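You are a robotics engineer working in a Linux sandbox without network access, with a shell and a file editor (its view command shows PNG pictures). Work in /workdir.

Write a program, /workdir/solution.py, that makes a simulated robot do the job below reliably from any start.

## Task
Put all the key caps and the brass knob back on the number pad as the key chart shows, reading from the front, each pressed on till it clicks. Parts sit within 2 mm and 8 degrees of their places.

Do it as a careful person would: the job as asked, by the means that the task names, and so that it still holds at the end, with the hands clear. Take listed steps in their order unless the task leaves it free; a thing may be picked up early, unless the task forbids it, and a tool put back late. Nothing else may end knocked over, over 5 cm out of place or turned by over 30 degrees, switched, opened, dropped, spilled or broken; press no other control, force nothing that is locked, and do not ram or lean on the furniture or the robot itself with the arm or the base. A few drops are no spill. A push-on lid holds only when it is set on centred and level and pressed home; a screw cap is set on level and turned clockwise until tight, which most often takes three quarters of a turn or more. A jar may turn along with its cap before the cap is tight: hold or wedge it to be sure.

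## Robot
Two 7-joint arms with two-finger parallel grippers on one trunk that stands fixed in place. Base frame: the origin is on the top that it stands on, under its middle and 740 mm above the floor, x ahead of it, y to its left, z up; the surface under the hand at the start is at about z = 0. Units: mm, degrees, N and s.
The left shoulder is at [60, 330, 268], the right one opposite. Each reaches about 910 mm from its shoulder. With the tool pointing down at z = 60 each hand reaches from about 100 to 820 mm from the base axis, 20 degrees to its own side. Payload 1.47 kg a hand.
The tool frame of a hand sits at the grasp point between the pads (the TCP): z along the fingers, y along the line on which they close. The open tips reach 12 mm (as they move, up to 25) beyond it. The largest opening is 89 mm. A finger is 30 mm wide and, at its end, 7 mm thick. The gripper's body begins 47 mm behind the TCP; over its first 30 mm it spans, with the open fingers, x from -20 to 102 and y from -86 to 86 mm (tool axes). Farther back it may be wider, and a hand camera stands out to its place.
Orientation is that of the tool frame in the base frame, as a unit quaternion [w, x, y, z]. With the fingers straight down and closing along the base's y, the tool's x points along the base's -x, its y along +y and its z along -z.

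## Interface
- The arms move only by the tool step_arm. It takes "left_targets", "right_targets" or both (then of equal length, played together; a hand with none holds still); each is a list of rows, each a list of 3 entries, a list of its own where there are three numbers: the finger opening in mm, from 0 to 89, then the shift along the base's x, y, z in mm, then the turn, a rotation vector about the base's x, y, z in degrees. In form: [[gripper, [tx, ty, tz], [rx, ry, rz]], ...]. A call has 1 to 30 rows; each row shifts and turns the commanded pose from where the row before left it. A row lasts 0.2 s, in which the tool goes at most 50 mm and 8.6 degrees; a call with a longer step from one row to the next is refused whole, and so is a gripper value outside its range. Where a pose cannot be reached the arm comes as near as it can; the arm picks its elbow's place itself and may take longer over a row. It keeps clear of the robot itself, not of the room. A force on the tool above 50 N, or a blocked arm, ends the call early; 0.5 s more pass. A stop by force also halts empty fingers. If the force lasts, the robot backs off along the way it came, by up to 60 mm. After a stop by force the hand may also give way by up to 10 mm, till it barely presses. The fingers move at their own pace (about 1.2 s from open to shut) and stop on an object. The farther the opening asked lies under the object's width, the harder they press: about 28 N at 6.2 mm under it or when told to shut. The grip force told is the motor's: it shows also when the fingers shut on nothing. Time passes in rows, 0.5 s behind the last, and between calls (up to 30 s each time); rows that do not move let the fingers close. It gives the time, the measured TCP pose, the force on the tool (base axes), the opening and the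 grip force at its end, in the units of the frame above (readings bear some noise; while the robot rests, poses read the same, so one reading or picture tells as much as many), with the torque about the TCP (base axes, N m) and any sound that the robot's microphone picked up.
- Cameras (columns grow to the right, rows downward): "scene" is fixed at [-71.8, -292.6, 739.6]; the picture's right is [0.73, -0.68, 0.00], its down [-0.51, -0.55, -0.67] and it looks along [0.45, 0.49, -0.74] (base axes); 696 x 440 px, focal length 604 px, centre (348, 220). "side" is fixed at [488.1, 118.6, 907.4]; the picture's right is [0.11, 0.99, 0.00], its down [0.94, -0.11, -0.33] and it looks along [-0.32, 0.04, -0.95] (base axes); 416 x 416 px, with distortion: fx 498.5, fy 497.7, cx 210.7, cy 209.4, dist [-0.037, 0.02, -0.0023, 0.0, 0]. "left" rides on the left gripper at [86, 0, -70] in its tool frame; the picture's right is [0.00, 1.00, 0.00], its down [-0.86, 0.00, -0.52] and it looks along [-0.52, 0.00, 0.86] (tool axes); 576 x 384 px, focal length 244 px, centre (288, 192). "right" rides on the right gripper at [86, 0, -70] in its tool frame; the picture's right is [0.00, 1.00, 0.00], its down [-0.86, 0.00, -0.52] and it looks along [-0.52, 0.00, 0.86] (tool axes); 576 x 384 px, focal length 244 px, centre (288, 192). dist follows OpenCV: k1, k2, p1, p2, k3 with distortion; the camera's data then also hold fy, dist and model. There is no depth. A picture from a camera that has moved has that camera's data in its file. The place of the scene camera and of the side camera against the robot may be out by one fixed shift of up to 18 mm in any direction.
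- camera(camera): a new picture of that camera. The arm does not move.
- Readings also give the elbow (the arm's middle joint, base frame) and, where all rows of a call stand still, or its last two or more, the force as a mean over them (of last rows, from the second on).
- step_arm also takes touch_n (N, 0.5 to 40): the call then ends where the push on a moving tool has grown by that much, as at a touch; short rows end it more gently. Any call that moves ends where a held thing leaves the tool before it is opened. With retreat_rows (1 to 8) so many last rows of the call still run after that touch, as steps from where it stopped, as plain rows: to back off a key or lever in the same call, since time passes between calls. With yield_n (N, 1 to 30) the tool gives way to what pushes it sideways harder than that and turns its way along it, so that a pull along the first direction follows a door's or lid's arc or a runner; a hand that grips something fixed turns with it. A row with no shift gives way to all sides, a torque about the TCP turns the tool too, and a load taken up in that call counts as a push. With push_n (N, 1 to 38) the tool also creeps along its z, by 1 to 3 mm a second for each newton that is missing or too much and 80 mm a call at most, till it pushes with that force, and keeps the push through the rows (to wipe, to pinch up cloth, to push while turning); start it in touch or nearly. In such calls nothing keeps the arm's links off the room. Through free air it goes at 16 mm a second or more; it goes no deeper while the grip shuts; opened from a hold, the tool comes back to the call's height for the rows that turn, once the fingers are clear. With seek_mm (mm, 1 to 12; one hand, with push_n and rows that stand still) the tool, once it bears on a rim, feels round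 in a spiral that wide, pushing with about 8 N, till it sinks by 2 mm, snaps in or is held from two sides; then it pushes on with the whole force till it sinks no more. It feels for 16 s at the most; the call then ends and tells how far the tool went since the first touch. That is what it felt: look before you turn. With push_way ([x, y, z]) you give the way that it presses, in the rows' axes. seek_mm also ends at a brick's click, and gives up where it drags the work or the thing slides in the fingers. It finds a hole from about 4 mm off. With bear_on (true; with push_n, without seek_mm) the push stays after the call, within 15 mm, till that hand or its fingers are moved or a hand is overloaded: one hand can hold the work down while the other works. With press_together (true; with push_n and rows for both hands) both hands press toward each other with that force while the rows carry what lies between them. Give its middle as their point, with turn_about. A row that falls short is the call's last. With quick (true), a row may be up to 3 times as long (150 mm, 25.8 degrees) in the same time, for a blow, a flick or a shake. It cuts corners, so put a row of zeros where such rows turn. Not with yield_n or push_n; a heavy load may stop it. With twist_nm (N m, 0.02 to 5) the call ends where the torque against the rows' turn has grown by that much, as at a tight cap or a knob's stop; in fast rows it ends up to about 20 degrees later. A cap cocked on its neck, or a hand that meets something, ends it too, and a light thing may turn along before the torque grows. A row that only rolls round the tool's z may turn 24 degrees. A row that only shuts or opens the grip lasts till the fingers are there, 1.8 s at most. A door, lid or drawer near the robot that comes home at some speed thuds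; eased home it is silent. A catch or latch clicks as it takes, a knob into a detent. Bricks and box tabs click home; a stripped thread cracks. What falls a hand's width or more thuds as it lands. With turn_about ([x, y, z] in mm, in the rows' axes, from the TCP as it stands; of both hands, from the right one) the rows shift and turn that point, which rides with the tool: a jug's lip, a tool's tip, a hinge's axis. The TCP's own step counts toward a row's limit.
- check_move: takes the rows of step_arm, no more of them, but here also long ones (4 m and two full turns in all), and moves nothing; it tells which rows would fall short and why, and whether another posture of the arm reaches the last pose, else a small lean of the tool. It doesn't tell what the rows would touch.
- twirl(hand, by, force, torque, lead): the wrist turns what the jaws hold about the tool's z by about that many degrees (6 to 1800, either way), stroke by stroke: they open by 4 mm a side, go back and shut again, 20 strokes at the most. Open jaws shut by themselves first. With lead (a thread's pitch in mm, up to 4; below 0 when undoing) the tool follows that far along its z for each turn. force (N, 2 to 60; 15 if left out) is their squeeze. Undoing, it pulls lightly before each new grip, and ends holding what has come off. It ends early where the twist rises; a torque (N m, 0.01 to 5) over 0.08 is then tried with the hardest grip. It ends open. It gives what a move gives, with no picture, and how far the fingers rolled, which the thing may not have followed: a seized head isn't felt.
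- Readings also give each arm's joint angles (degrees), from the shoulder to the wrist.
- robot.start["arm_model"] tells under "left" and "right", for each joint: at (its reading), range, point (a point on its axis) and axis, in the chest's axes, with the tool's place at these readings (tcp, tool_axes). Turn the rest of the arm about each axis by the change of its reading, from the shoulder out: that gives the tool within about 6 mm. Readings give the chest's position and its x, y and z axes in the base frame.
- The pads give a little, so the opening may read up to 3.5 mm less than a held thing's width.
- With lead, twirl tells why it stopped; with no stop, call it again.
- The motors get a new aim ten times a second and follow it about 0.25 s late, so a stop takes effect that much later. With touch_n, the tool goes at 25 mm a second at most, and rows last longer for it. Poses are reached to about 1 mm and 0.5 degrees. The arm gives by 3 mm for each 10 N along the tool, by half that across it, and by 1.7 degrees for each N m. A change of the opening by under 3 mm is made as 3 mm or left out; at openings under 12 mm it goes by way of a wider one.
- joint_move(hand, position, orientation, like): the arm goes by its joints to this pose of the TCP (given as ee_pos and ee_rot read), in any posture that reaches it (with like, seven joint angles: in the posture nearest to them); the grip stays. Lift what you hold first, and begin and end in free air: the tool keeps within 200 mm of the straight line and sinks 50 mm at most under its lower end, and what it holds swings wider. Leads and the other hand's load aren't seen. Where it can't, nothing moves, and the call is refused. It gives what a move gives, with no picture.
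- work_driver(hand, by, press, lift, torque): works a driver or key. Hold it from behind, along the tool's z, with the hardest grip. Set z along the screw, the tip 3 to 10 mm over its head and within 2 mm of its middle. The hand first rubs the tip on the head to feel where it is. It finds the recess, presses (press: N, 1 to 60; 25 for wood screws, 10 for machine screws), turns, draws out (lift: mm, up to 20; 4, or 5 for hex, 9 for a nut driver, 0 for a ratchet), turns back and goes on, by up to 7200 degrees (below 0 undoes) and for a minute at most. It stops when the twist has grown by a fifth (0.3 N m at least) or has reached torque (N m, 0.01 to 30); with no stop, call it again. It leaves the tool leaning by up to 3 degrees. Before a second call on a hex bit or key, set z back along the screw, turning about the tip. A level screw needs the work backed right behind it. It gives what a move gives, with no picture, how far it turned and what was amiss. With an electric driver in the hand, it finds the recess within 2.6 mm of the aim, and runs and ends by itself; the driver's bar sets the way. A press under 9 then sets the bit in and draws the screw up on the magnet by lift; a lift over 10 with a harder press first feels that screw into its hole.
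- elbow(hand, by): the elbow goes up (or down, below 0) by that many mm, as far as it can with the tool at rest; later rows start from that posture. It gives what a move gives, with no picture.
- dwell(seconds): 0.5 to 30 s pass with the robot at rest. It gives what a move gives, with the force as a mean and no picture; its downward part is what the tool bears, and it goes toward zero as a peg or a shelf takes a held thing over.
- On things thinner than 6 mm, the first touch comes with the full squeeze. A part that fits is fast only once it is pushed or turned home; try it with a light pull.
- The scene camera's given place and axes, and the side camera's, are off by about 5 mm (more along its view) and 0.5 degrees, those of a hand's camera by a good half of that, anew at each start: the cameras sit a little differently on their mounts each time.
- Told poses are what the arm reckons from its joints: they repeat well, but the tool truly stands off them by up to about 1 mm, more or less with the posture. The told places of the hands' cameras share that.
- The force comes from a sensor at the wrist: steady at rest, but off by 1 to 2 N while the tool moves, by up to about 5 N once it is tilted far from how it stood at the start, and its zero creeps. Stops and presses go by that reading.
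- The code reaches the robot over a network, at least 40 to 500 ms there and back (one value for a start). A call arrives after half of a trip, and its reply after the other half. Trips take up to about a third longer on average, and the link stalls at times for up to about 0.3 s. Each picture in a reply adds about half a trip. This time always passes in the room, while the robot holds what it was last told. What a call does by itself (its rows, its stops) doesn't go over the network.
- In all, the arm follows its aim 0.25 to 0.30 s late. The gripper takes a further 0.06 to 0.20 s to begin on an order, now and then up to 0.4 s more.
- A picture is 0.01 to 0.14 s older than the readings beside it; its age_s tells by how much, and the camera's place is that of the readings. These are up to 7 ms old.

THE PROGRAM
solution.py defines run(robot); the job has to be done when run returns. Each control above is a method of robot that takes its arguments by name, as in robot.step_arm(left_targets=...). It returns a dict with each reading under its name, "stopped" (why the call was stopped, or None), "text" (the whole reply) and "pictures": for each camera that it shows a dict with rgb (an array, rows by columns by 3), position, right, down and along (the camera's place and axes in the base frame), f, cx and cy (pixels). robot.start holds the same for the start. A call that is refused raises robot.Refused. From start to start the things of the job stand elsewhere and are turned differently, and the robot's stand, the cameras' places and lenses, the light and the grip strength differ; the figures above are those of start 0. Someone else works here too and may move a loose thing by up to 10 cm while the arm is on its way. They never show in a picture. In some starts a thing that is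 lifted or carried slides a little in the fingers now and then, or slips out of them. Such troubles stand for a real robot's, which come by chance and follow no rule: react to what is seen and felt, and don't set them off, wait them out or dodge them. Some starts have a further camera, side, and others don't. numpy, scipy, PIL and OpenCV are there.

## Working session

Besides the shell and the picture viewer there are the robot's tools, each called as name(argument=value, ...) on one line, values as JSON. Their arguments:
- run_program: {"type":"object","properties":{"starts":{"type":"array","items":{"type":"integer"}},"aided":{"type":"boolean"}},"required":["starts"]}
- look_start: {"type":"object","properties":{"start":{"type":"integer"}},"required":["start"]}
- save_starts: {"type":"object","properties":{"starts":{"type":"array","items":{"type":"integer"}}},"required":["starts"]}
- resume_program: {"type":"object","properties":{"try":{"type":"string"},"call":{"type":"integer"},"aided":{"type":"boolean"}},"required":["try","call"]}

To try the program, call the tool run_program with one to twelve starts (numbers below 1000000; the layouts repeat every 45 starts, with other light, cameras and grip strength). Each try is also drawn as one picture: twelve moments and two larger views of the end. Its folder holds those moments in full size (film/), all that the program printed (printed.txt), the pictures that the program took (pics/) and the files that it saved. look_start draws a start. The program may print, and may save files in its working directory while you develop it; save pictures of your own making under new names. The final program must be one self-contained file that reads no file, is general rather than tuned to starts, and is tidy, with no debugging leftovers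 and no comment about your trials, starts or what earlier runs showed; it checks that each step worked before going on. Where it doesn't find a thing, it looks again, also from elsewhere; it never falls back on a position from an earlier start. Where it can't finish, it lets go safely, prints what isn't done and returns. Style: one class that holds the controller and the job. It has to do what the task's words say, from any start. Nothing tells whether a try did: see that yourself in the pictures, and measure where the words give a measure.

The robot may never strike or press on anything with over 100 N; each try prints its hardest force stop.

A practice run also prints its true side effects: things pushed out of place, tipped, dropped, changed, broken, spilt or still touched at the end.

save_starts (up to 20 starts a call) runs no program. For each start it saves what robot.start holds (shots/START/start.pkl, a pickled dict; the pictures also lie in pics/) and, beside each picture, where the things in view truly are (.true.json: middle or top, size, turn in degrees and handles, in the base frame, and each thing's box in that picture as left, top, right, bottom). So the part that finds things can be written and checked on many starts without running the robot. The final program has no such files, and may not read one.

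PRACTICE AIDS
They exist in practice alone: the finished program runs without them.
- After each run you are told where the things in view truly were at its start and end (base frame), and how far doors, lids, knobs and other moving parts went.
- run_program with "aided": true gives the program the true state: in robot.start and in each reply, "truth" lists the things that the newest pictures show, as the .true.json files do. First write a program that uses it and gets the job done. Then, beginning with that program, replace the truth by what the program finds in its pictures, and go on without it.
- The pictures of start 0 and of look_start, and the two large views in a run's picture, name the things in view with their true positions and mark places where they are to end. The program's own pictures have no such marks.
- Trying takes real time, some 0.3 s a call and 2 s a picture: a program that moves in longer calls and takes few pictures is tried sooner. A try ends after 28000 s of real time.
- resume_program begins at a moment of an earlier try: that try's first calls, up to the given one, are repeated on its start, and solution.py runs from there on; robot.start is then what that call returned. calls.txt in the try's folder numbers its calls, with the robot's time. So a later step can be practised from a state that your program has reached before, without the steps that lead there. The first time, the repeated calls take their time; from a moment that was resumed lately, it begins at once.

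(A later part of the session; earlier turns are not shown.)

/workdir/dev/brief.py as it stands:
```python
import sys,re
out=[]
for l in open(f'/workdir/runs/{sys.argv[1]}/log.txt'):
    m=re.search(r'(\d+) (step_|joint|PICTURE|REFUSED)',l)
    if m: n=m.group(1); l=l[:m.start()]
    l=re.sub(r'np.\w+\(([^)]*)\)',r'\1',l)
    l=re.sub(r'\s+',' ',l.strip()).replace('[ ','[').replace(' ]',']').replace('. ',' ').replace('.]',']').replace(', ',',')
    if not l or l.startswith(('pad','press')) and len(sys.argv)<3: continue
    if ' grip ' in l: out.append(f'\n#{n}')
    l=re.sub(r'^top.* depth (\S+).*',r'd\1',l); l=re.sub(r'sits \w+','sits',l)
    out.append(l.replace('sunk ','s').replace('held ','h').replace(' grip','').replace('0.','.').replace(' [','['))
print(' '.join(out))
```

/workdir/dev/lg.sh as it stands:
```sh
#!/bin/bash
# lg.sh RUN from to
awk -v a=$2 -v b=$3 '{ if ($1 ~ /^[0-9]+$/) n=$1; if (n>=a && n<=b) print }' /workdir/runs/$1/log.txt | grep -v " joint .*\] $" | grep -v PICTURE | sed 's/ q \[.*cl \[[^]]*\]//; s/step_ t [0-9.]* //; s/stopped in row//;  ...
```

run_program(starts=[72,86,87,81,88,80,50,63,64,68,69,70], aided=true)

```text
start 72: the program ran to its end; ended at 1145 s after 789 calls; force stops 0; side effects: none; picture: runs/031_start72/film.png
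truly, at the start (base frame, mm): brass knob middle [227.0, 65.0, 12.0], turned 94.0 degrees; lock key cap middle [296.0, 495.0, 10.0], turned -97.0 degrees; divide key cap middle [289.0, 116.0, 10.0], turned -92.0 degrees; times key cap middle [365.0, 453.0, 10.0], turned -87.0 degrees; minus key cap middle [355.0, 121.0, 10.0], turned -81.0 degrees; seven key cap middle [293.0, 70.0, 10.0], turned -176.0 degrees; eight key cap middle [359.0, 75.0, 10.0], turned 4.0 degrees; nine key cap middle [362.0, 499.0, 10.0], turned 3.0 degrees; plus key cap middle [231.0, 492.0, 10.0], turned -87.0 degrees; four key cap middle [233.0, 446.0, 10.0], turned -81.0 degrees; five key cap middle [224.0, 111.0, 10.0], turned -76.0 degrees; six key cap middle [299.0, 449.0, 10.0], turned -75.0 degrees; one key cap middle [286.0, 162.0, 10.0], turned -78.0 degrees; two key cap middle [367.0, 407.0, 10.0], turned -95.0 degrees; three key cap middle [352.0, 167.0, 10.0], turned -98.0 degrees; enter key cap middle [220.0, 157.0, 10.0], turned -86.0 degrees
truly, at the end (base frame, mm): brass knob middle [333.0, 239.0, 30.0], turned 129.0 degrees; lock key cap middle [302.0, 294.0, 31.0], turned -86.0 degrees; divide key cap middle [304.0, 275.0, 31.0], turned -88.0 degrees; times key cap middle [305.0, 256.0, 31.0], turned -84.0 degrees; minus key cap middle [306.0, 237.0, 31.0], turned -86.0 degrees; seven key cap middle [283.0, 292.0, 31.0], turned -85.0 degrees; eight key cap middle [285.0, 273.0, 31.0], turned -86.0 degrees; nine key cap middle [286.0, 254.0, 31.0], turned -85.0 degrees; plus key cap middle [278.0, 235.0, 31.0], turned -84.0 degrees; four key cap middle [264.0, 291.0, 31.0], turned -85.0 degrees; five key cap middle [266.0, 272.0, 31.0], turned -86.0 degrees;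 six key cap middle [267.0, 253.0, 31.0], turned -85.0 degrees; one key cap middle [245.0, 289.0, 31.0], turned -87.0 degrees; two key cap middle [247.0, 270.0, 31.0], turned -86.0 degrees; three key cap middle [248.0, 251.0, 31.0], turned -84.0 degrees; enter key cap middle [240.0, 232.0, 31.0], turned -87.0 degrees
!! 189 ['the left forearm leant on something, up to 59 N', 'hardest press of base, trunk or arm so far: 59 N', 'stops so far: 1', 'stopped (left hand): the arm was blocked (forearm on something outside)']
[189] four: stopped (left hand): the arm was blocked (forearm on something outside); the commanded pose is now the measured one
[380] seven: stopped (left hand): the held thing left the tool; the commanded pose is now the measured one
[470] nine: stopped (left hand): the held thing left the tool; the commanded pose is now the measured one
[789] All the key caps and the knob are on the pad, and each has clicked.
min room 1 calls 789 t 1145.1

start 86: the program ran to its end; ended at 1074 s after 691 calls; force stops 0; side effects: none; picture: runs/031_start86/film.png
truly, at the start (base frame, mm): brass knob middle [239.0, 62.0, 12.0], turned 88.0 degrees; lock key cap middle [255.0, 460.0, 10.0], turned -93.0 degrees; divide key cap middle [307.0, 106.0, 10.0], turned -98.0 degrees; times key cap middle [326.0, 422.0, 10.0], turned -83.0 degrees; minus key cap middle [373.0, 104.0, 10.0], turned -87.0 degrees; seven key cap middle [305.0, 60.0, 10.0], turned 178.0 degrees; eight key cap middle [371.0, 58.0, 10.0], turned -2.0 degrees; nine key cap middle [320.0, 468.0, 10.0], turned 7.0 degrees; plus key cap middle [189.0, 452.0, 10.0], turned -83.0 degrees; four key cap middle [195.0, 406.0, 10.0], turned -77.0 degrees; five key cap middle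 [241.0, 108.0, 10.0], turned -82.0 degrees; six key cap middle [260.0, 414.0, 10.0], turned -71.0 degrees; one key cap middle [308.0, 152.0, 10.0], turned -84.0 degrees; two key cap middle [331.0, 376.0, 10.0], turned -91.0 degrees; three key cap middle [374.0, 150.0, 10.0], turned -104.0 degrees; enter key cap middle [242.0, 154.0, 10.0], turned -92.0 degrees
truly, at the end (base frame, mm): brass knob middle [364.0, 223.0, 30.0], turned 117.0 degrees; lock key cap middle [338.0, 281.0, 31.0], turned -91.0 degrees; divide key cap middle [338.0, 262.0, 31.0], turned -91.0 degrees; times key cap middle [337.0, 243.0, 31.0], turned -89.0 degrees; minus key cap middle [337.0, 224.0, 31.0], turned -91.0 degrees; seven key cap middle [319.0, 281.0, 31.0], turned -92.0 degrees; eight key cap middle [319.0, 262.0, 31.0], turned -92.0 degrees; nine key cap middle [318.0, 243.0, 31.0], turned -90.0 degrees; plus key cap middle [308.0, 224.0, 31.0], turned -93.0 degrees; four key cap middle [300.0, 282.0, 31.0], turned -92.0 degrees; five key cap middle [300.0, 263.0, 31.0], turned -91.0 degrees; six key cap middle [299.0, 244.0, 31.0], turned -89.0 degrees; one key cap middle [281.0, 282.0, 31.0], turned -92.0 degrees; two key cap middle [281.0, 263.0, 31.0], turned -92.0 degrees; three key cap middle [280.0, 244.0, 31.0], turned -92.0 degrees; enter key cap middle [270.0, 225.0, 31.0], turned -92.0 degrees
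[99] divide: nothing was felt below the fingers
[304] zero: a pose was out of reach
[494] one: stopped (left hand): the held thing left the tool; the commanded pose is now the measured one
[690] All the key caps and the knob are on the pad, and each has clicked.
min room 9 calls 690 t 1074.0

start 87: the program ran to its end; ended at 994 s after 655 calls; force stops 0; side effects: none; picture: runs/031_start87/film.png
truly, at the start (base frame, mm): brass knob middle [260.0, 78.0, 12.0], turned 93.0 degrees; lock key cap middle [237.0, 486.0, 10.0], turned -78.0 degrees; divide key cap middle [324.0, 127.0, 10.0], turned -93.0 degrees; times key cap middle [316.0, 468.0, 10.0], turned -68.0 degrees; minus key cap middle [390.0, 130.0, 10.0], turned -82.0 degrees; seven key cap middle [326.0, 81.0, 10.0], turned -177.0 degrees; eight key cap middle [392.0, 84.0, 10.0], turned 3.0 degrees; nine key cap middle [298.0, 511.0, 10.0], turned 22.0 degrees; plus key cap middle [176.0, 461.0, 10.0], turned -68.0 degrees; four key cap middle [193.0, 419.0, 10.0], turned -62.0 degrees; five key cap middle [245.0, 118.0, 10.0], turned 16.0 degrees; six key cap middle [254.0, 444.0, 10.0], turned -56.0 degrees; one key cap middle [315.0, 162.0, 10.0], turned 83.0 degrees; two key cap middle [333.0, 426.0, 10.0], turned -76.0 degrees; three key cap middle [388.0, 176.0, 10.0], turned -99.0 degrees; enter key cap middle [256.0, 170.0, 10.0], turned -87.0 degrees
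truly, at the end (base frame, mm): brass knob middle [373.0, 247.0, 30.0], turned 125.0 degrees; lock key cap middle [343.0, 303.0, 31.0], turned -87.0 degrees; divide key cap middle [344.0, 284.0, 31.0], turned -88.0 degrees; times key cap middle [345.0, 265.0, 31.0], turned -87.0 degrees; minus key cap middle [346.0, 246.0, 31.0], turned -87.0 degrees; seven key cap middle [324.0, 302.0, 31.0], turned -88.0 degrees; eight key cap middle [325.0, 283.0, 31.0], turned -88.0 degrees; nine key cap middle [326.0, 264.0, 31.0], turned -86.0 degrees; plus key cap middle [317.0, 245.0, 31.0], turned -85.0 degrees; four key cap middle [305.0, 301.0, 31.0], turned -87.0 degrees; five key cap middle [306.0, 282.0, 31.0], turned -87.0 degrees; six key cap middle [307.0, 263.0, 31.0], turned -87.0 degrees; one key cap middle [286.0, 301.0, 31.0], turned -88.0 degrees; two key cap middle [287.0, 282.0, 31.0], turned -86.0 degrees; three key cap middle [288.0, 263.0, 31.0], turned -87.0 degrees; enter key cap middle [279.0, 243.0, 31.0], turned -87.0 degrees
[52] lock: nothing was felt below the fingers
[655] All the key caps and the knob are on the pad, and each has clicked.
min room 13 calls 655 t 994.3

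start 81: the program ran to its end; ended at 979 s after 675 calls; force stops 0; side effects: none; picture: runs/031_start81/film.png
truly, at the start (base frame, mm): brass knob middle [220.0, 73.0, 12.0], turned -117.0 degrees; lock key cap middle [234.0, 491.0, 10.0], turned -80.0 degrees; divide key cap middle [296.0, 133.0, 10.0], turned -90.0 degrees; times key cap middle [311.0, 470.0, 10.0], turned -70.0 degrees; minus key cap middle [361.0, 140.0, 10.0], turned -79.0 degrees; seven key cap middle [317.0, 80.0, 10.0], turned -4.0 degrees; eight key cap middle [366.0, 94.0, 10.0], turned 6.0 degrees; nine key cap middle [296.0, 513.0, 10.0], turned 20.0 degrees; plus key cap middle [172.0, 469.0, 10.0], turned -70.0 degrees; four key cap middle [187.0, 426.0, 10.0], turned -64.0 degrees; five key cap middle [230.0, 127.0, 10.0], turned -74.0 degrees; six key cap middle [249.0, 448.0, 10.0], turned -58.0 degrees; one key cap middle [291.0, 179.0, 10.0], turned -76.0 degrees; two key cap middle [327.0, 426.0, 10.0], turned -78.0 degrees; three key cap middle [357.0, 186.0, 10.0], turned -96.0 degrees; enter key cap middle [225.0, 172.0, 10.0], turned -84.0 degrees
truly, at the end (base frame, mm): brass knob middle [344.0, 258.0, 30.0], turned -81.0 degrees; lock key cap middle [312.0, 312.0, 31.0], turned -84.0 degrees; divide key cap middle [313.0, 293.0, 31.0], turned -83.0 degrees; times key cap middle [315.0, 274.0, 31.0], turned -85.0 degrees; minus key cap middle [317.0, 255.0, 31.0], turned -84.0 degrees; seven key cap middle [293.0, 310.0, 31.0], turned -84.0 degrees; eight key cap middle [294.0, 291.0, 31.0], turned -84.0 degrees; nine key cap middle [296.0, 272.0, 31.0], turned -85.0 degrees; plus key cap middle [289.0, 252.0, 31.0], turned -82.0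 degrees; four key cap middle [274.0, 308.0, 31.0], turned -84.0 degrees; five key cap middle [276.0, 289.0, 31.0], turned -83.0 degrees; six key cap middle [277.0, 270.0, 31.0], turned -82.0 degrees; one key cap middle [255.0, 306.0, 31.0], turned -84.0 degrees; two key cap middle [257.0, 287.0, 31.0], turned -83.0 degrees; three key cap middle [258.0, 268.0, 31.0], turned -84.0 degrees; enter key cap middle [251.0, 248.0, 31.0], turned -84.0 degrees
[56] lock: nothing was felt below the fingers
[673] All the key caps and the knob are on the pad, and each has clicked.
min room 7 calls 673 t 978.8

start 88: the program ran to its end; ended at 995 s after 730 calls; force stops 0; side effects: none; picture: runs/031_start88/film.png
truly, at the start (base frame, mm): brass knob middle [203.0, 54.0, 12.0], turned -40.0 degrees; lock key cap middle [334.0, 476.0, 10.0], turned -124.0 degrees; divide key cap middle [285.0, 95.0, 10.0], turned -102.0 degrees; times key cap middle [376.0, 408.0, 10.0], turned -114.0 degrees; minus key cap middle [351.0, 88.0, 10.0], turned -91.0 degrees; seven key cap middle [280.0, 49.0, 10.0], turned 174.0 degrees; eight key cap middle [346.0, 43.0, 10.0], turned -6.0 degrees; nine key cap middle [394.0, 450.0, 10.0], turned -24.0 degrees; plus key cap middle [274.0, 503.0, 10.0], turned -114.0 degrees; four key cap middle [255.0, 461.0, 10.0], turned -108.0 degrees; five key cap middle [219.0, 102.0, 10.0], turned -86.0 degrees; six key cap middle [315.0, 434.0, 10.0], turned -102.0 degrees; one key cap middle [289.0, 141.0, 10.0], turned -88.0 degrees; two key cap middle [357.0, 365.0, 10.0], turned -122.0 degrees; three key cap middle [355.0, 134.0, 10.0], turned -108.0 degrees; enter key cap middle [224.0, 147.0, 10.0], turned -96.0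 degrees
truly, at the end (base frame, mm): brass knob middle [350.0, 207.0, 30.0], turned 14.0 degrees; lock key cap middle [329.0, 266.0, 31.0], turned -96.0 degrees; divide key cap middle [327.0, 247.0, 31.0], turned -96.0 degrees; times key cap middle [325.0, 229.0, 31.0], turned -96.0 degrees; minus key cap middle [323.0, 210.0, 32.0], turned -97.0 degrees; seven key cap middle [310.0, 268.0, 31.0], turned -95.0 degrees; eight key cap middle [308.0, 249.0, 31.0], turned -95.0 degrees; nine key cap middle [306.0, 230.0, 31.0], turned -95.0 degrees; plus key cap middle [295.0, 212.0, 31.0], turned -94.0 degrees; four key cap middle [291.0, 270.0, 31.0], turned -95.0 degrees; five key cap middle [289.0, 251.0, 31.0], turned -95.0 degrees; six key cap middle [287.0, 232.0, 31.0], turned -96.0 degrees; one key cap middle [272.0, 272.0, 31.0], turned -97.0 degrees; two key cap middle [270.0, 253.0, 31.0], turned -93.0 degrees; three key cap middle [268.0, 234.0, 31.0], turned -96.0 degrees; enter key cap middle [257.0, 216.0, 31.0], turned -95.0 degrees
[723] All the key caps and the knob are on the pad, and each has clicked.
min room 13 calls 723 t 994.5

start 80: the program ran to its end; ended at 1170 s after 748 calls; force stops 0; side effects: none; picture: runs/031_start80/film.png
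truly, at the start (base frame, mm): brass knob middle [262.0, 4.0, 12.0], turned 88.0 degrees; lock key cap middle [242.0, 404.0, 10.0], turned -85.0 degrees; divide key cap middle [329.0, 48.0, 10.0], turned -98.0 degrees; times key cap middle [319.0, 389.0, 10.0], turned -96.0 degrees; minus key cap middle [405.0, 57.0, 10.0], turned -20.0 degrees; seven key cap middle [328.0, 2.0, 10.0], turned 178.0 degrees; eight key cap middle [394.0, 0.0, 10.0], turned -2.0 degrees; nine key cap middle [306.0, 422.0, 10.0], turned 15.0 degrees; plus key cap middle [178.0, 387.0, 10.0], turned -75.0 degrees; four key cap middle [190.0, 343.0, 10.0], turned -69.0 degrees; five key cap middle [263.0, 50.0, 10.0], turned -82.0 degrees; six key cap middle [254.0, 360.0, 10.0], turned -63.0 degrees; one key cap middle [331.0, 94.0, 10.0], turned -84.0 degrees; two key cap middle [350.0, 320.0, 10.0], turned -123.0 degrees; three key cap middle [397.0, 92.0, 10.0], turned -104.0 degrees; enter key cap middle [265.0, 96.0, 10.0], turned -92.0 degrees
truly, at the end (base frame, mm): brass knob middle [387.0, 164.0, 30.0], turned 145.0 degrees; lock key cap middle [362.0, 222.0, 31.0], turned -93.0 degrees; divide key cap middle [361.0, 203.0, 31.0], turned -92.0 degrees; times key cap middle [361.0, 184.0, 31.0], turned -92.0 degrees; minus key cap middle [360.0, 165.0, 31.0], turned -92.0 degrees; seven key cap middle [343.0, 223.0, 31.0], turned -92.0 degrees; eight key cap middle [342.0, 203.0, 31.0], turned -92.0 degrees; nine key cap middle [342.0, 184.0, 32.0], turned -89.0 degrees; plus key cap middle [331.0, 166.0, 32.0], turned -92.0 degrees; four key cap middle [324.0, 223.0, 31.0], turned -92.0 degrees; five key cap middle [323.0, 204.0, 31.0], turned -92.0 degrees; six key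 cap middle [323.0, 185.0, 31.0], turned -92.0 degrees; one key cap middle [305.0, 224.0, 31.0], turned -92.0 degrees; two key cap middle [304.0, 205.0, 31.0], turned -93.0 degrees; three key cap middle [303.0, 186.0, 31.0], turned -92.0 degrees; enter key cap middle [293.0, 167.0, 31.0], turned -91.0 degrees
[748] All the key caps and the knob are on the pad, and each has clicked.
min room 19 calls 748 t 1169.5

start 50: the program ran to its end; ended at 1975 s after 965 calls; force stops 0; side effects: none; picture: runs/031_start50/film.png
truly, at the start (base frame, mm): brass knob middle [264.0, -14.0, 12.0], turned 94.0 degrees; lock key cap middle [244.0, 384.0, 10.0], turned -83.0 degrees; divide key cap middle [327.0, 37.0, 10.0], turned -92.0 degrees; times key cap middle [321.0, 360.0, 10.0], turned -73.0 degrees; minus key cap middle [393.0, 42.0, 10.0], turned -81.0 degrees; seven key cap middle [330.0, -9.0, 10.0], turned -176.0 degrees; eight key cap middle [396.0, -4.0, 10.0], turned 4.0 degrees; nine key cap middle [308.0, 404.0, 10.0], turned 17.0 degrees; plus key cap middle [181.0, 365.0, 10.0], turned -73.0 degrees; four key cap middle [195.0, 321.0, 10.0], turned -67.0 degrees; five key cap middle [269.0, 39.0, 10.0], turned 131.0 degrees; six key cap middle [258.0, 340.0, 10.0], turned -61.0 degrees; one key cap middle [323.0, 83.0, 10.0], turned -78.0 degrees; two key cap middle [319.0, 297.0, 10.0], turned -155.0 degrees; three key cap middle [389.0, 88.0, 10.0], turned -98.0 degrees; enter key cap middle [247.0, 82.0, 10.0], turned 59.0 degrees
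truly, at the end (base frame, mm): brass knob middle [371.0, 158.0, 30.0], turned 128.0 degrees; lock key cap middle [340.0, 213.0, 31.0], turned -87.0 degrees; divide key cap middle [341.0, 194.0, 31.0], turned -86.0 degrees; times key cap middle [343.0, 175.0, 31.0], turned -86.0 degrees; minus key cap middle [344.0, 156.0, 31.0], turned -85.0 degrees; seven key cap middle [321.0, 212.0, 31.0], turned -88.0 degrees; eight key cap middle [322.0, 193.0, 31.0], turned -84.0 degrees; nine key cap middle [324.0, 174.0, 31.0], turned -87.0 degrees; plus key cap middle [315.0, 154.0, 31.0], turned -87.0 degrees; four key cap middle [302.0, 210.0, 31.0], turned -86.0 degrees; five key cap middle [303.0, 192.0, 31.0], turned -86.0 degrees; six key cap middle [305.0, 173.0, 31.0], turned -87.0 degrees; one key cap middle [283.0, 209.0, 31.0], turned -86.0 degrees; two key cap middle [284.0, 190.0, 31.0], turned -86.0 degrees; three key cap middle [286.0, 171.0, 31.0], turned -87.0 degrees; enter key cap middle [277.0, 151.0, 31.0], turned -85.0 degrees
[645] lock: it did not stay on its stem
[659] lock: stopped in row 3 (left hand): the held thing left the tool; the commanded pose is now the measured one
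[758] lock: stopped in row 1 (left hand): the held thing left the tool; the commanded pose is now the measured one
[901] plus: the fingers shut on nothing
[961] All the key caps and the knob are on the pad, and each has clicked.
min room 6 calls 961 t 1975.0

start 63: the program ran to its end; ended at 1119 s after 734 calls; force stops 0; side effects: none; picture: runs/031_start63/film.png
truly, at the start (base frame, mm): brass knob middle [266.0, -53.0, 12.0], turned 87.0 degrees; lock key cap middle [287.0, 350.0, 10.0], turned 6.0 degrees; divide key cap middle [334.0, -11.0, 10.0], turned -99.0 degrees; times key cap middle [340.0, 296.0, 10.0], turned -89.0 degrees; minus key cap middle [400.0, -15.0, 10.0], turned -88.0 degrees; seven key cap middle [332.0, -57.0, 10.0], turned 177.0 degrees; eight key cap middle [412.0, -65.0, 10.0], turned 147.0 degrees; nine key cap middle [339.0, 342.0, 10.0], turned 1.0 degrees; plus key cap middle [207.0, 340.0, 10.0], turned -89.0 degrees; four key cap middle [208.0, 294.0, 10.0], turned -83.0 degrees; five key cap middle [268.0, -7.0, 10.0], turned -83.0 degrees; six key cap middle [274.0, 295.0, 10.0], turned -77.0 degrees; one key cap middle [337.0, 35.0, 10.0], turned -85.0 degrees; two key cap middle [341.0, 250.0, 10.0], turned -97.0 degrees; three key cap middle [413.0, 24.0, 10.0], turned -75.0 degrees; enter key cap middle [271.0, 39.0, 10.0], turned -93.0 degrees
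truly, at the end (base frame, mm): brass knob middle [394.0, 105.0, 30.0], turned 144.0 degrees; lock key cap middle [370.0, 163.0, 31.0], turned -93.0 degrees; divide key cap middle [369.0, 144.0, 31.0], turned -93.0 degrees; times key cap middle [368.0, 125.0, 31.0], turned -94.0 degrees; minus key cap middle [367.0, 106.0, 31.0], turned -91.0 degrees; seven key cap middle [351.0, 164.0, 31.0], turned -92.0 degrees; eight key cap middle [350.0, 145.0, 31.0], turned -93.0 degrees; nine key cap middle [349.0, 126.0, 31.0], turned -93.0 degrees; plus key cap middle [339.0, 108.0, 31.0], turned -92.0 degrees; four key cap middle [332.0, 165.0, 31.0], turned -93.0 degrees; five key cap middle [331.0, 146.0, 31.0], turned -93.0 degrees; six key cap middle [330.0, 127.0, 31.0], turned -92.0 degrees; one key cap middle [313.0, 166.0, 31.0], turned -93.0 degrees; two key cap middle [312.0, 147.0, 31.0], turned -95.0 degrees; three key cap middle [311.0, 128.0, 31.0], turned -93.0 degrees; enter key cap middle [301.0, 110.0, 31.0], turned -93.0 degrees
[184] five: nothing was felt below the fingers
[724] All the key caps and the knob are on the pad, and each has clicked.
min room 13 calls 724 t 1119.1

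start 64: the program ran to its end; ended at 1045 s after 755 calls; force stops 0; side effects: none; picture: runs/031_start64/film.png
truly, at the start (base frame, mm): brass knob middle [241.0, 26.0, 12.0], turned 86.0 degrees; lock key cap middle [270.0, 450.0, 10.0], turned -93.0 degrees; divide key cap middle [311.0, 67.0, 10.0], turned -100.0 degrees; times key cap middle [341.0, 412.0, 10.0], turned -83.0 degrees; minus key cap middle [376.0, 62.0, 10.0], turned -89.0 degrees; seven key cap middle [307.0, 21.0, 10.0], turned 176.0 degrees; eight key cap middle [393.0, 22.0, 10.0], turned -122.0 degrees; nine key cap middle [335.0, 458.0, 10.0], turned 7.0 degrees; plus key cap middle [204.0, 442.0, 10.0], turned -83.0 degrees; four key cap middle [210.0, 396.0, 10.0], turned -77.0 degrees; five key cap middle [245.0, 72.0, 10.0], turned -84.0 degrees; six key cap middle [275.0, 404.0, 10.0], turned -71.0 degrees; one key cap middle [314.0, 113.0, 10.0], turned -86.0 degrees; two key cap middle [346.0, 366.0, 10.0], turned -91.0 degrees; three key cap middle [380.0, 108.0, 10.0], turned -106.0 degrees; enter key cap middle [248.0, 118.0, 10.0], turned -94.0 degrees
truly, at the end (base frame, mm): brass knob middle [372.0, 181.0, 30.0], turned 111.0 degrees; lock key cap middle [350.0, 240.0, 31.0], turned -94.0 degrees; divide key cap middle [348.0, 221.0, 31.0], turned -94.0 degrees; times key cap middle [347.0, 202.0, 31.0], turned -95.0 degrees; minus key cap middle [345.0, 183.0, 31.0], turned -95.0 degrees; seven key cap middle [331.0, 241.0, 31.0], turned -95.0 degrees; eight key cap middle [329.0, 222.0, 31.0], turned -94.0 degrees; nine key cap middle [328.0, 203.0, 31.0], turned -93.0 degrees; plus key cap middle [317.0, 185.0, 31.0], turned -94.0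 degrees; four key cap middle [312.0, 242.0, 31.0], turned -94.0 degrees; five key cap middle [310.0, 223.0, 31.0], turned -94.0 degrees; six key cap middle [309.0, 204.0, 31.0], turned -95.0 degrees; one key cap middle [293.0, 244.0, 31.0], turned -94.0 degrees; two key cap middle [291.0, 225.0, 31.0], turned -94.0 degrees; three key cap middle [290.0, 206.0, 31.0], turned -94.0 degrees; enter key cap middle [279.0, 187.0, 31.0], turned -95.0 degrees
[211] four: nothing was felt below the fingers
[751] All the key caps and the knob are on the pad, and each has clicked.
min room 5 calls 751 t 1045.1

start 68: the program ran to its end; ended at 1282 s after 726 calls; force stops 0; side effects: none; picture: runs/031_start68/film.png
truly, at the start (base frame, mm): brass knob middle [242.0, -39.0, 12.0], turned 86.0 degrees; lock key cap middle [338.0, 380.0, 10.0], turned -127.0 degrees; divide key cap middle [311.0, 3.0, 10.0], turned -100.0 degrees; times key cap middle [376.0, 308.0, 10.0], turned -117.0 degrees; minus key cap middle [377.0, -1.0, 10.0], turned -89.0 degrees; seven key cap middle [308.0, -43.0, 10.0], turned 176.0 degrees; eight key cap middle [383.0, -36.0, 10.0], turned 48.0 degrees; nine key cap middle [397.0, 349.0, 10.0], turned -27.0 degrees; plus key cap middle [279.0, 410.0, 10.0], turned -117.0 degrees; four key cap middle [258.0, 369.0, 10.0], turned -111.0 degrees; five key cap middle [245.0, 7.0, 10.0], turned -84.0 degrees; six key cap middle [317.0, 339.0, 10.0], turned -105.0 degrees; one key cap middle [314.0, 49.0, 10.0], turned -86.0 degrees; two key cap middle [365.0, 244.0, 10.0], turned 165.0 degrees; three key cap middle [380.0, 45.0, 10.0], turned -106.0 degrees; enter key cap middle [248.0, 53.0, 10.0], turned -94.0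 degrees
truly, at the end (base frame, mm): brass knob middle [396.0, 115.0, 30.0], turned 112.0 degrees; lock key cap middle [373.0, 174.0, 31.0], turned -94.0 degrees; divide key cap middle [372.0, 155.0, 31.0], turned -93.0 degrees; times key cap middle [370.0, 136.0, 31.0], turned -95.0 degrees; minus key cap middle [369.0, 117.0, 31.0], turned -93.0 degrees; seven key cap middle [354.0, 176.0, 31.0], turned -94.0 degrees; eight key cap middle [353.0, 157.0, 31.0], turned -94.0 degrees; nine key cap middle [351.0, 138.0, 31.0], turned -93.0 degrees; plus key cap middle [340.0, 119.0, 31.0], turned -94.0 degrees; four key cap middle [335.0, 177.0, 31.0], turned -95.0 degrees; five key cap middle [334.0, 158.0, 31.0], turned -94.0 degrees; six key cap middle [332.0, 139.0, 31.0], turned -93.0 degrees; one key cap middle [316.0, 179.0, 31.0], turned -95.0 degrees; two key cap middle [315.0, 160.0, 31.0], turned -95.0 degrees; three key cap middle [313.0, 141.0, 31.0], turned -92.0 degrees; enter key cap middle [302.0, 122.0, 31.0], turned -94.0 degrees
[95] divide: it is no longer where it was seen
[726] All the key caps and the knob are on the pad, and each has clicked.
min room 13 calls 726 t 1281.5

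start 69: the program ran to its end; ended at 1839 s after 1258 calls; force stops 0; side effects: none; picture: runs/031_start69/film.png
truly, at the start (base frame, mm): brass knob middle [287.0, 32.0, 12.0], turned 91.0 degrees; lock key cap middle [379.0, 445.0, 10.0], turned -109.0 degrees; divide key cap middle [352.0, 79.0, 10.0], turned -95.0 degrees; times key cap middle [438.0, 389.0, 10.0], turned -99.0 degrees; minus key cap middle [418.0, 81.0, 10.0], turned -84.0 degrees; seven key cap middle [351.0, 21.0, 10.0], turned 39.0 degrees; eight key cap middle [419.0, 35.0, 10.0], turned 1.0 degrees; nine key cap middle [445.0, 435.0, 10.0], turned -9.0 degrees; plus key cap middle [314.0, 455.0, 10.0], turned -99.0 degrees; four key cap middle [307.0, 409.0, 10.0], turned -93.0 degrees; five key cap middle [286.0, 78.0, 10.0], turned -79.0 degrees; six key cap middle [372.0, 399.0, 10.0], turned -87.0 degrees; one key cap middle [335.0, 133.0, 10.0], turned -107.0 degrees; two key cap middle [412.0, 340.0, 10.0], turned -128.0 degrees; three key cap middle [417.0, 127.0, 10.0], turned -101.0 degrees; enter key cap middle [285.0, 124.0, 10.0], turned -89.0 degrees
truly, at the end (base frame, mm): brass knob middle [399.0, 195.0, 30.0], turned 120.0 degrees; lock key cap middle [373.0, 252.0, 32.0], turned -90.0 degrees; divide key cap middle [373.0, 233.0, 31.0], turned -91.0 degrees; times key cap middle [373.0, 214.0, 31.0], turned -91.0 degrees; minus key cap middle [372.0, 195.0, 31.0], turned -92.0 degrees; seven key cap middle [354.0, 253.0, 31.0], turned -92.0 degrees; eight key cap middle [354.0, 233.0, 31.0], turned -90.0 degrees; nine key cap middle [354.0, 214.0, 31.0], turned -92.0 degrees; plus key cap middle [344.0, 195.0, 31.0], turned -90.0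 degrees; four key cap middle [335.0, 253.0, 31.0], turned -91.0 degrees; five key cap middle [335.0, 234.0, 31.0], turned -91.0 degrees; six key cap middle [335.0, 215.0, 31.0], turned -90.0 degrees; one key cap middle [316.0, 253.0, 31.0], turned -91.0 degrees; two key cap middle [316.0, 234.0, 31.0], turned -91.0 degrees; three key cap middle [316.0, 215.0, 31.0], turned -90.0 degrees; enter key cap middle [306.0, 196.0, 31.0], turned -91.0 degrees
[132] divide: it did not go onto its stem
[437] seven: it did not go onto its stem
[528] eight: it did not go onto its stem
[583] eight: it did not go onto its stem
[639] eight: it did not go onto its stem
[705] eight: it did not go onto its stem
[760] eight: it did not go onto its stem
[814] eight: it did not go onto its stem
[870] eight: it did not go onto its stem
[911] nine: it did not stay on its stem
[925] nine: the fingers shut on nothing
[926] nine: stopped in row 2 (left hand): the held thing left the tool; the commanded pose is now the measured one
[945] nine: stopped in row 2 (left hand): the held thing left the tool; the commanded pose is now the measured one
[1258] All the key caps and the knob are on the pad, and each has clicked.
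min room 4 calls 1258 t 1838.5

start 70: the program ran to its end; ended at 961 s after 636 calls; force stops 0; side effects: none; picture: runs/031_start70/film.png
truly, at the start (base frame, mm): brass knob middle [233.0, 305.0, 12.0], turned 92.0 degrees; lock key cap middle [181.0, 698.0, 10.0], turned 45.0 degrees; divide key cap middle [297.0, 354.0, 10.0], turned -94.0 degrees; times key cap middle [250.0, 645.0, 10.0], turned -86.0 degrees; minus key cap middle [363.0, 356.0, 10.0], turned -83.0 degrees; seven key cap middle [299.0, 308.0, 10.0], turned -178.0 degrees; eight key cap middle [375.0, 296.0, 10.0], turned -155.0 degrees; nine key cap middle [246.0, 691.0, 10.0], turned 4.0 degrees; plus key cap middle [115.0, 682.0, 10.0], turned -86.0 degrees; four key cap middle [118.0, 636.0, 10.0], turned -80.0 degrees; five key cap middle [231.0, 351.0, 10.0], turned -78.0 degrees; six key cap middle [184.0, 641.0, 10.0], turned -74.0 degrees; one key cap middle [295.0, 400.0, 10.0], turned -80.0 degrees; two key cap middle [253.0, 599.0, 10.0], turned -94.0 degrees; three key cap middle [361.0, 402.0, 10.0], turned -100.0 degrees; enter key cap middle [229.0, 397.0, 10.0], turned -88.0 degrees
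truly, at the end (base frame, mm): brass knob middle [345.0, 475.0, 30.0], turned 154.0 degrees; lock key cap middle [316.0, 531.0, 31.0], turned -88.0 degrees; divide key cap middle [317.0, 512.0, 31.0], turned -89.0 degrees; times key cap middle [318.0, 493.0, 31.0], turned -88.0 degrees; minus key cap middle [319.0, 474.0, 31.0], turned -87.0 degrees; seven key cap middle [297.0, 530.0, 31.0], turned -88.0 degrees; eight key cap middle [298.0, 511.0, 31.0], turned -89.0 degrees; nine key cap middle [299.0, 492.0, 32.0], turned -82.0 degrees; plus key cap middle [290.0, 473.0, 31.0], turned -87.0 degrees; four key cap middle [278.0, 529.0, 31.0], turned -88.0 degrees; five key cap middle [279.0, 510.0, 31.0], turned -88.0 degrees; six key cap middle [280.0, 491.0, 31.0], turned -88.0 degrees; one key cap middle [259.0, 528.0, 31.0], turned -87.0 degrees; two key cap middle [260.0, 509.0, 31.0], turned -88.0 degrees; three key cap middle [261.0, 490.0, 31.0], turned -85.0 degrees; enter key cap middle [252.0, 471.0, 31.0], turned -87.0 degrees
[636] All the key caps and the knob are on the pad, and each has clicked.
min room 32 calls 636 t 961.0
```

```bash
cd /workdir; awk '/^176 /,/^196 /' runs/031_start72/log.txt | cut -c1-210; cat dev/truth.py | head -30; ls dev
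```

```text
176 step_ t 251.1 [306.7, 236.8, 79.8] F [-0.1, 0.0, 0.3] op 17.3 23.3 q [-52  20  85 141 147 -41  63]  cl [89 71 27 54] 
177 step_ t 252.2 [307.1, 236.3, 66.9] F [-0.2, -0.1, 0.6] op 17.3 23.5 q [-48  21  81 142 145 -39  65]  cl [92 79 29 41] 
178 step_ t 254.9 [306.9, 236.5, 62.2] F [-0.3, 0.0, 1.4] op 17.3 23.7 q [-46  21  79 142 144 -38  66]  cl [94 79 30 36] ['stopped in row 11 (left hand): touch']
   sunk [0.3 0.2 3.5] 62.2
179 PICTURE 30 lower_onto_stem minus
   held 0.97 [-0.3 -0.5]
180 step_ t 256.6 [306.9, 236.5, 62.2] F [-0.2, 0.0, 0.8] op 23.2 0.2 q [-46  21  79 142 144 -38  66]  cl [94 79 30 36] 
181 step_ t 257.4 [306.5, 237.0, 76.5] F [0.0, -0.2, 0.3] op 23.2 0.0 q [-51  20  84 142 147 -40  63]  cl [90 73 27 50] 
182 step_ t 258.6 [331.6, 239.1, 76.3] F [-0.2, -0.2, 0.5] op 0.0 20.4 q [-46  24  78 137 143 -43  63]  cl [85 91 31 50] 
183 PICTURE 31 skew_on_stem minus
   sits minus 0.99 [ 0.2 -0.1] 0.4
184 step_ t 259.5 [306.6, 236.9, 76.1] F [-0.3, -0.3, 0.9] op 0.0 20.5 q [-51  20  84 142 147 -40  62]  cl [92 74 27 50] 
185 step_ t 260.6 [306.1, 237.0, 64.8] F [-0.2, 0.1, 0.5] op 0.0 20.9 q [-47  21  80 142 145 -38  64]  cl [94 78 29 39] 
186 step_ t 264.6 [306.7, 236.6, 61.3] F [-0.5, -0.5, 10.0] op 0.0 22.1 q [-45  21  78 142 144 -38  65]  cl [96 79 30 36] ['heard: snap']
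   press 5 1.2 1 10.0
   four grip (0, 0) 2.44
187 step_ t 265.8 [305.5, 237.4, 106.2] F [0.0, -0.1, 0.3] op 0.0 20.8 q [-62  19  95 140 152 -45  58]  cl [83 54 22 80] 
188 joint t 267.9 [292.3, 354.6, 104.8] F [-0.2, -0.3, 0.3] op 0.0 20.6 q [-99  24 107 146 148 -46  -5] 3 cl [14 52 27 79] 
189 joint t 270.8 [250.8, 425.3, 105.5] F [-0.1, 0.0, 0.6] op 0.0 20.5 q [-128   25  116  150  148  -46  -55] 19 cl [11 29 26 80] ['the left forearm leant on something, up to 59 N', 'hardest press of base, trun
four: stopped (left hand): the arm was blocked (forearm on something outside); the commanded pose is now the measured one
190 joint t 272.9 [256.8, 430.0, 104.6] F [-0.4, 0.1, 0.9] op 0.0 21.0 q [-144   14  151  158  138  -41   -1] 14 cl [83 31 22 77] ['hardest press of base, trunk or arm so far: 59 N', 'stops so far: 1']
191 joint t 274.4 [257.1, 429.6, 105.1] F [-0.2, -0.2, 0.8] op 0.0 20.6 q [-133   18  117  148  155  -43   34] 5 cl [30 19 19 79] ['hardest press of base, trunk or arm so far: 59 N', 'stops so far: 1']
192 PICTURE 32 seek four
193 joint t 278.7 [246.2, 432.2, 104.6] F [0.1, -0.2, 0.7] op 0.0 20.4 q [-141   18  123  150  156  -42  120] 3 cl [32 32 18 79] ['hardest press of base, trunk or arm so far: 59 N', 'stops so far: 1']
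194 PICTURE 33 seek four
195 joint t 283.7 [253.1, 427.2, 84.1] F [-0.1, -0.1, 0.6] op 0.0 20.3 q [-121   15  100  147  161  -40   21] 3 cl [16 27 13 58] ['hardest press of base, trunk or arm so far: 59 N', 'stops so far: 1']
196 joint t 286.8 [248.9, 417.8, 104.8] F [0.1, -0.1, 0.5] op 0.0 20.8 q [-135   20  123  151  154  -43  -91] 7 cl [34 29 20 79] ['hardest press of base, trunk or arm so far: 59 N', 'stops so far: 1']
import json,glob,pickle,numpy as np
def truth(i):
    T={}
    for f in glob.glob(f'/workdir/shots/{i}/pics/*.true.json'):
        for t in json.load(open(f))['things']:
            T[t['name']]=t
    return T
if __name__=='__main__':
    names={}
    for i in range(48):
        T=truth(i)
        s=pickle.load(open(f'/workdir/shots/{i}/start.pkl','rb'))
        for n,t in T.items(): names.setdefault(n,[]).append((i,t))
        def c(n):
            return [int(v) for v in T[n]['centre'][:2]]+[int(T[n]['yaw'])] if n in T else None
        print(i,len(T),'side' in s['pictures'],'L',np.round(s['left_ee_pos']).astype(int),'R',np.round(s['right_ee_pos']).astype(int),'knob',c('brass knob'),'nine',c('nine key cap'),'plus',c('plus key cap'),'8',c('eight key cap'))
    for n,l in names.items():
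        print(n,len(l),l[0][1]['size'],l[0][1].get('foot_top_z'),set(t['tilt'] for _,t in l), sorted(int(t['yaw']) for _,t in l) if 'cap' in n else '')
__pycache__
a.png
b.png
ba.py
body.py
body2.py
brief.py
build.py
desk.py
driver.py
drv_drop.py
drv_rec.py
ed.py
edgefit.py
est.py
exp_miss.py
falls.py
geo.py
hand.py
harness.py
job.py
job_v1.py
job_v2.py
job_v3.py
job_v4.py
job_v5.py
kin.py
legends.pkl
lg.sh
lib.py
lint.py
m0.png
m1.png
mont.py
pack.py
pics2shots.py
plan.py
plan2.py
room.py
seeks.py
show.py
stems.py
t_all.py
t_all2.py
t_col.py
t_det.py
t_enter.py
t_fall.py
t_hand.py
t_knob.py
t_neg.py
t_reach.py
t_recall.py
t_room.py
t_seat.py
t_shaft.py
t_sk.py
t_slide.py
t_srch.py
tmpl.py
tmpl2.py
truth.py
```

```bash
cd /workdir; python dev/brief.py 031_start69 | cut -c1-420 | sed -n 1,40p; dev/lg.sh 031_start86 298 308
```

```text
calib[.07 -1.07 .15 -.26 -.38 .11 333.19 224.94 -.48][-.06 -.06 -.16 -.16] .29[17,16,17,17,17,17,17,17] 
#54 lock (90,0) .78 d7.02 h.85[.3 .1] h.83[-0 -.3] s[-.2 .1 -1.1] 58.0 h.85[.2 .4] s[-1.1 .3 -2.6] 56.5 sits .97[.1 .4] .4 
#92 divide (90,0) .38 d6.72 h.94[.5 .2] h.89[0 .1] s[.3 .4 4.3] 63.7 h.96[.1 .1] s[.2 -0 4.3] 63.7 h.96[-.3 -.2] s[0 .2 4.2] 63.6 h.96[.1 .4] s[.6 -0 4.4] 63.8 h.97[.1 0] divide: it did not go onto its stem divide sought[374 104] .4 ([375.3,104.2,9.4],[.02,.02,1.0]) True 
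#150 divide (0,0) .4 d7.22 h.96[.6 -.4] h.95[-.3 -.2] s[-.1 -.1 -.1] 58.9 h.96[-0 .2] sits .99[.2 .4] -1.2 
#181 times (0,0) .33 d7.12 h.97[0 -.5] h.93[.3 -.2] s[.1 0 -.9] 58.1 h.97[.1 0] sits .98[-0 -.1] -.5 
#214 minus (0,0) .29 d7.22 h.96[0 -.2] h.96[.5 -.1] s[.2 .1 -.9] 58.0 h.97[-.3 -.1] sits .99[.1 -.1] -.7 
#243 four (180,0) 1.31 d6.92 h.92[.2 .2] h.92[-.2 -.3] s[-.3 .1 -2.7] 56.6 sits .95[-.6 .1] .3 
#273 five (180,0) .44 d7.42 h.94[.1 .2] h.93[.5 .5] s[0 .1 0] 58.8 h.93[-.3 -.4] sits .97[.3 .1] -.7 
#305 six (0,0) .4 d6.92 h.87[.5 -.6] h.91[-0 .1] s[.4 .3 -.8] 58.4 h.93[.3 -.2] sits .97[.1 .1] .6 
#338 zero (180,0) .57 d6.62 h.93[.4 -.3] h.96[-.8 -.2] s[.4 -.1 -2.9] 56.7 sits .98[-.2 .1] -.1 
#369 dot (180,0) .19 d7.02 h.85[-.3 -.5] h.91[0 -.2] s[.2 -.2 -1] 58.1 h.91[-.6 .6] sits .93[-.5 .1] -1.5 
#397 seven (0,0) .33 d7.22 h.93[-.1 -.1] h.9[-.3 .1] s[.2 .1 5.1] 64.0 h.93[0 0] s[.5 .1 5.1] 64.0 h.93[-0 -.2] s[.1 .1 5.2] 64.1 h.91[.2 .1] s[.4 -.4 5] 63.9 h.92[-0 -.1] seven: it did not go onto its stem seven sought[375 104] .48 ([374.2,102.7,9.3],[-.01,.01,1.0]) True 
#456 seven (90,0) .11 d7.32 h.93[.3 -.1] h.9[.3 .2] s[.2 -.2 3.9] 62.8 h.93[-.5 -.1] sits .95[-.2 -.1] -1.0 
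#487 eight (0,0) .46 d7.52 h.95[.2 -.3] h.94[-.7 -.2] s[-.1 -.4 5] 63.7 h.95[-0 -0] s[-.4 -.2 5.3] 64.0 h.94[.3 .2] s[.1 .1 5.2] 63.9 h.94[-.1 -.2] s[-.3 -.3 5] 63.7 h.94[-.1 .3] eight: it did not go onto its stem eight sought[374 104] .51 ([374.4,103.0,9.3],[.01,.0,1.0]) True 
#546 eight (90,0) .13 d7.42 h.92[.1 .1] h.87[1.1 -.8] s[.1 0 4] 63.9 h.91[-.8 .9] s[-.3 -.1 4] 63.9 h.92[-.4 0] s[-.1 -.2 3.8] 63.7 h.93[-.1 -.1] s[-.4 -.4 3.9] 63.8 h.93[-0 -.3] eight: it did not go onto its stem eight sought[375 104] .53 ([375.9,103.7,9.3],[.01,-.01,1.0]) True 
#601 eight (180,0) .19 d7.62 h.94[.1 -.1] h.94[0 .5] s[-.2 -.5 5.4] 64.0 h.94[.1 -.2] s[-.1 -.3 5.2] 63.8 h.95[-.2 -0] s[-.3 -0 5.2] 63.8 h.93[.1 .1] s[-.2 -.3 5.1] 63.7 h.95[0 -.2] eight: it did not go onto its stem eight sought[375 104] .52 ([374.3,104.3,9.6],[.0,-.01,1.0]) True 
#657 eight (270,0) .94 d7.92 h.95[-0 -.3] h.89[.4 -.1] s[0 -.1 5.6] 63.8 h.92[-.2 .1] s[-.5 -.3 5.8] 64.0 h.93[.4 -.2] s[.8 -.4 5.7] 63.9 h.92[-.6 -.1] s[-.1 .2 5.8] 64.0 h.9[.4 .1] eight: it did not go onto its stem eight sought[374 104] .49 ([374.4,103.9,9.4],[.0,.0,1.0]) True 
#723 eight (90,0) 1.13 d6.52 h.92[.1 .2] h.87[.5 .1] s[.3 -.6 4.1] 63.8 h.92[0 .1] s[-.2 .3 4.1] 63.8 h.94[-.2 -.3] s[-0 -.3 4.2] 63.9 h.93[.1 .3] s[.4 -.2 4.2] 63.9 h.93[.2 -0] eight: it did not go onto its stem eight sought[375 104] .51 ([375.3,104.1,9.5],[-.0,-.01,1.0]) True 
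#778 eight (0,0) 1.13 d7.12 h.94[.2 -.4] h.92[.9 .1] s[-.3 -.3 3.9] 63.9 h.93[-.6 -.1] s[.3 -.1 4] 64.0 h.95[-.2 0] s[.3 -.3 4.2] 64.2 h.94[.2 -.1] s[.7 -.2 3.8] 63.8 h.93[-.4 -.2] eight: it did not go onto its stem eight sought[375 104] .5 ([374.1,103.3,9.6],[-.01,.01,1.0]) True 
#832 eight (180,0) 1.19 d7.52 h.95[.3 .3] h.94[-.2 .2] s[-.1 .3 5.3] 63.9 h.95[-.2 -.1] s[-.2 0 5.5] 64.1 h.95[.2 -0] s[.4 -.2 5.4] 64.0 h.95[-.1 .2] s[0 -.5 5.5] 64.1 h.94[-.1 .1] eight: it did not go onto its stem 
#879 nine (0,0) .78 d7.32 h.93[-.5 0] h.95[.3 -0] s[-.1 -.1 3.7] 62.6 h.94[0 -.2] sits .51[-5 -2.4] -12.0 nine: it did not stay on its stem nine sought[354 189] .46 ([353.3,219.3,31.0],[.01,.8,-.59]) False nine hold[179 -20 354 219 60 26 12 -20] 5.19 nine: the fingers shut on nothing nine: stopped in row 2 (left hand): the hthing left the tool; the commanded pose is now the measured one nine sought[349 219] .28 ([353
#982 nine (90,0) .48 d7.12 h.94[-0 -.1] h.87[.4 .4] s[.3 .4 3] 62.0 h.93[0 -.4] sits .95[-.6 .2] -1.3 
#1024 one (90,0) .09 d7.22 h.91[.3 -.6] h.88[.5 -.2] s[.1 -.2 3.4] 62.3 h.89[.2 .4] sits .94[-.3 -.1] -.5 
#1052 two (0,0) .83 d7.62 h.91[-.1 -.2] h.94[.7 0] s[.4 -.1 3.7] 62.3 h.94[-.6 .2] sits .96[.2 .1] -.1 
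#1091 three (0,0) .3 d7.12 h.94[.2 -.2] h.94[.2 .2] s[.1 .2 3] 62.0 h.95[-.5 -0] sits .97[-0 .1] -.1 
#1119 plus (270,0) 2.17 d7.42 h.88[.1 .5] h.88[.1 -.2] s[.2 -.4 3.3] 62.1 h.9[-.2 .5] sits .97[.3 -.3] .8 
#1159 enter (90,0) .14 d7.12 h.67[.5 .4] h.77[-.4 -0] s[-.3 .4 3.4] 62.4 h.66[1 -.1] sits .9[-.3 .2] .8 
#1188 knob (330,0) .32 d1.34 h.99[-.5 .1] h.99[.5 .2] s[.4 -.2 -.3] 59.5 h.99[-.3 -.2] s[-.8 -.3 -7.1] 52.8 sits .99[-1 -.2] .0 
#1224 eight (270,0) 1.35 d7.12 h.93[.1 -.2] h.9[.4 -.1] s[.2 .5 4.2] 63.3 h.93[-.1 .3] sits .96[.2 .1] .3 sits .99[-.3 .1] .5 sits .99[-1.2 .3] .0 sits .97[-.2 .1] .6 sits .99[-.5 .4] -.4 sits .95[0 .1] .1 sits .96[-.4 -.2] -1.3 sits .96[.1 -.1] -.3 sits .98[-.5 -0] -.6 sits .98[-.7 -.3] -.4 sits .95[-.1 -.1] -.4 sits .97[-.1 -0] -.0 sits .97[-.2 -0] -.8 sits .98[.1 -.1] .0 sits .96[-.4 .3] -1.0 sits .98[-.2 -.1] .8 
298 [198.9, 366.7, 86.3] F [-0.2, 0.0, 0.0] op 0.0 21.0 
300 [199.0, 366.5, 43.6] F [-0.1, 0.1, 0.0] op 0.0 21.3 
301 [199.5, 366.6, 40.5] F [0.1, -0.2, 0.2] op 0.0 21.1 [' 8 : touch']
302 [199.2, 366.3, 45.0] F [-0.1, -0.1, -0.1] op 0.0 21.0 
303 [199.0, 366.3, 44.8] F [-0.1, -0.1, -0.2] op 24.8 0.1 
304 [198.9, 366.3, 44.0] F [-0.3, -0.3, -0.2] op 24.8 0.0 
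zero: a pose was out of reach
305 [199.0, 366.8, 104.6] F [0.2, 0.0, -0.2] op 24.8 0.0 
308 [199.8, 374.2, 104.9] F [-0.2, 0.0, -0.2] op 0.0 22.7 
```

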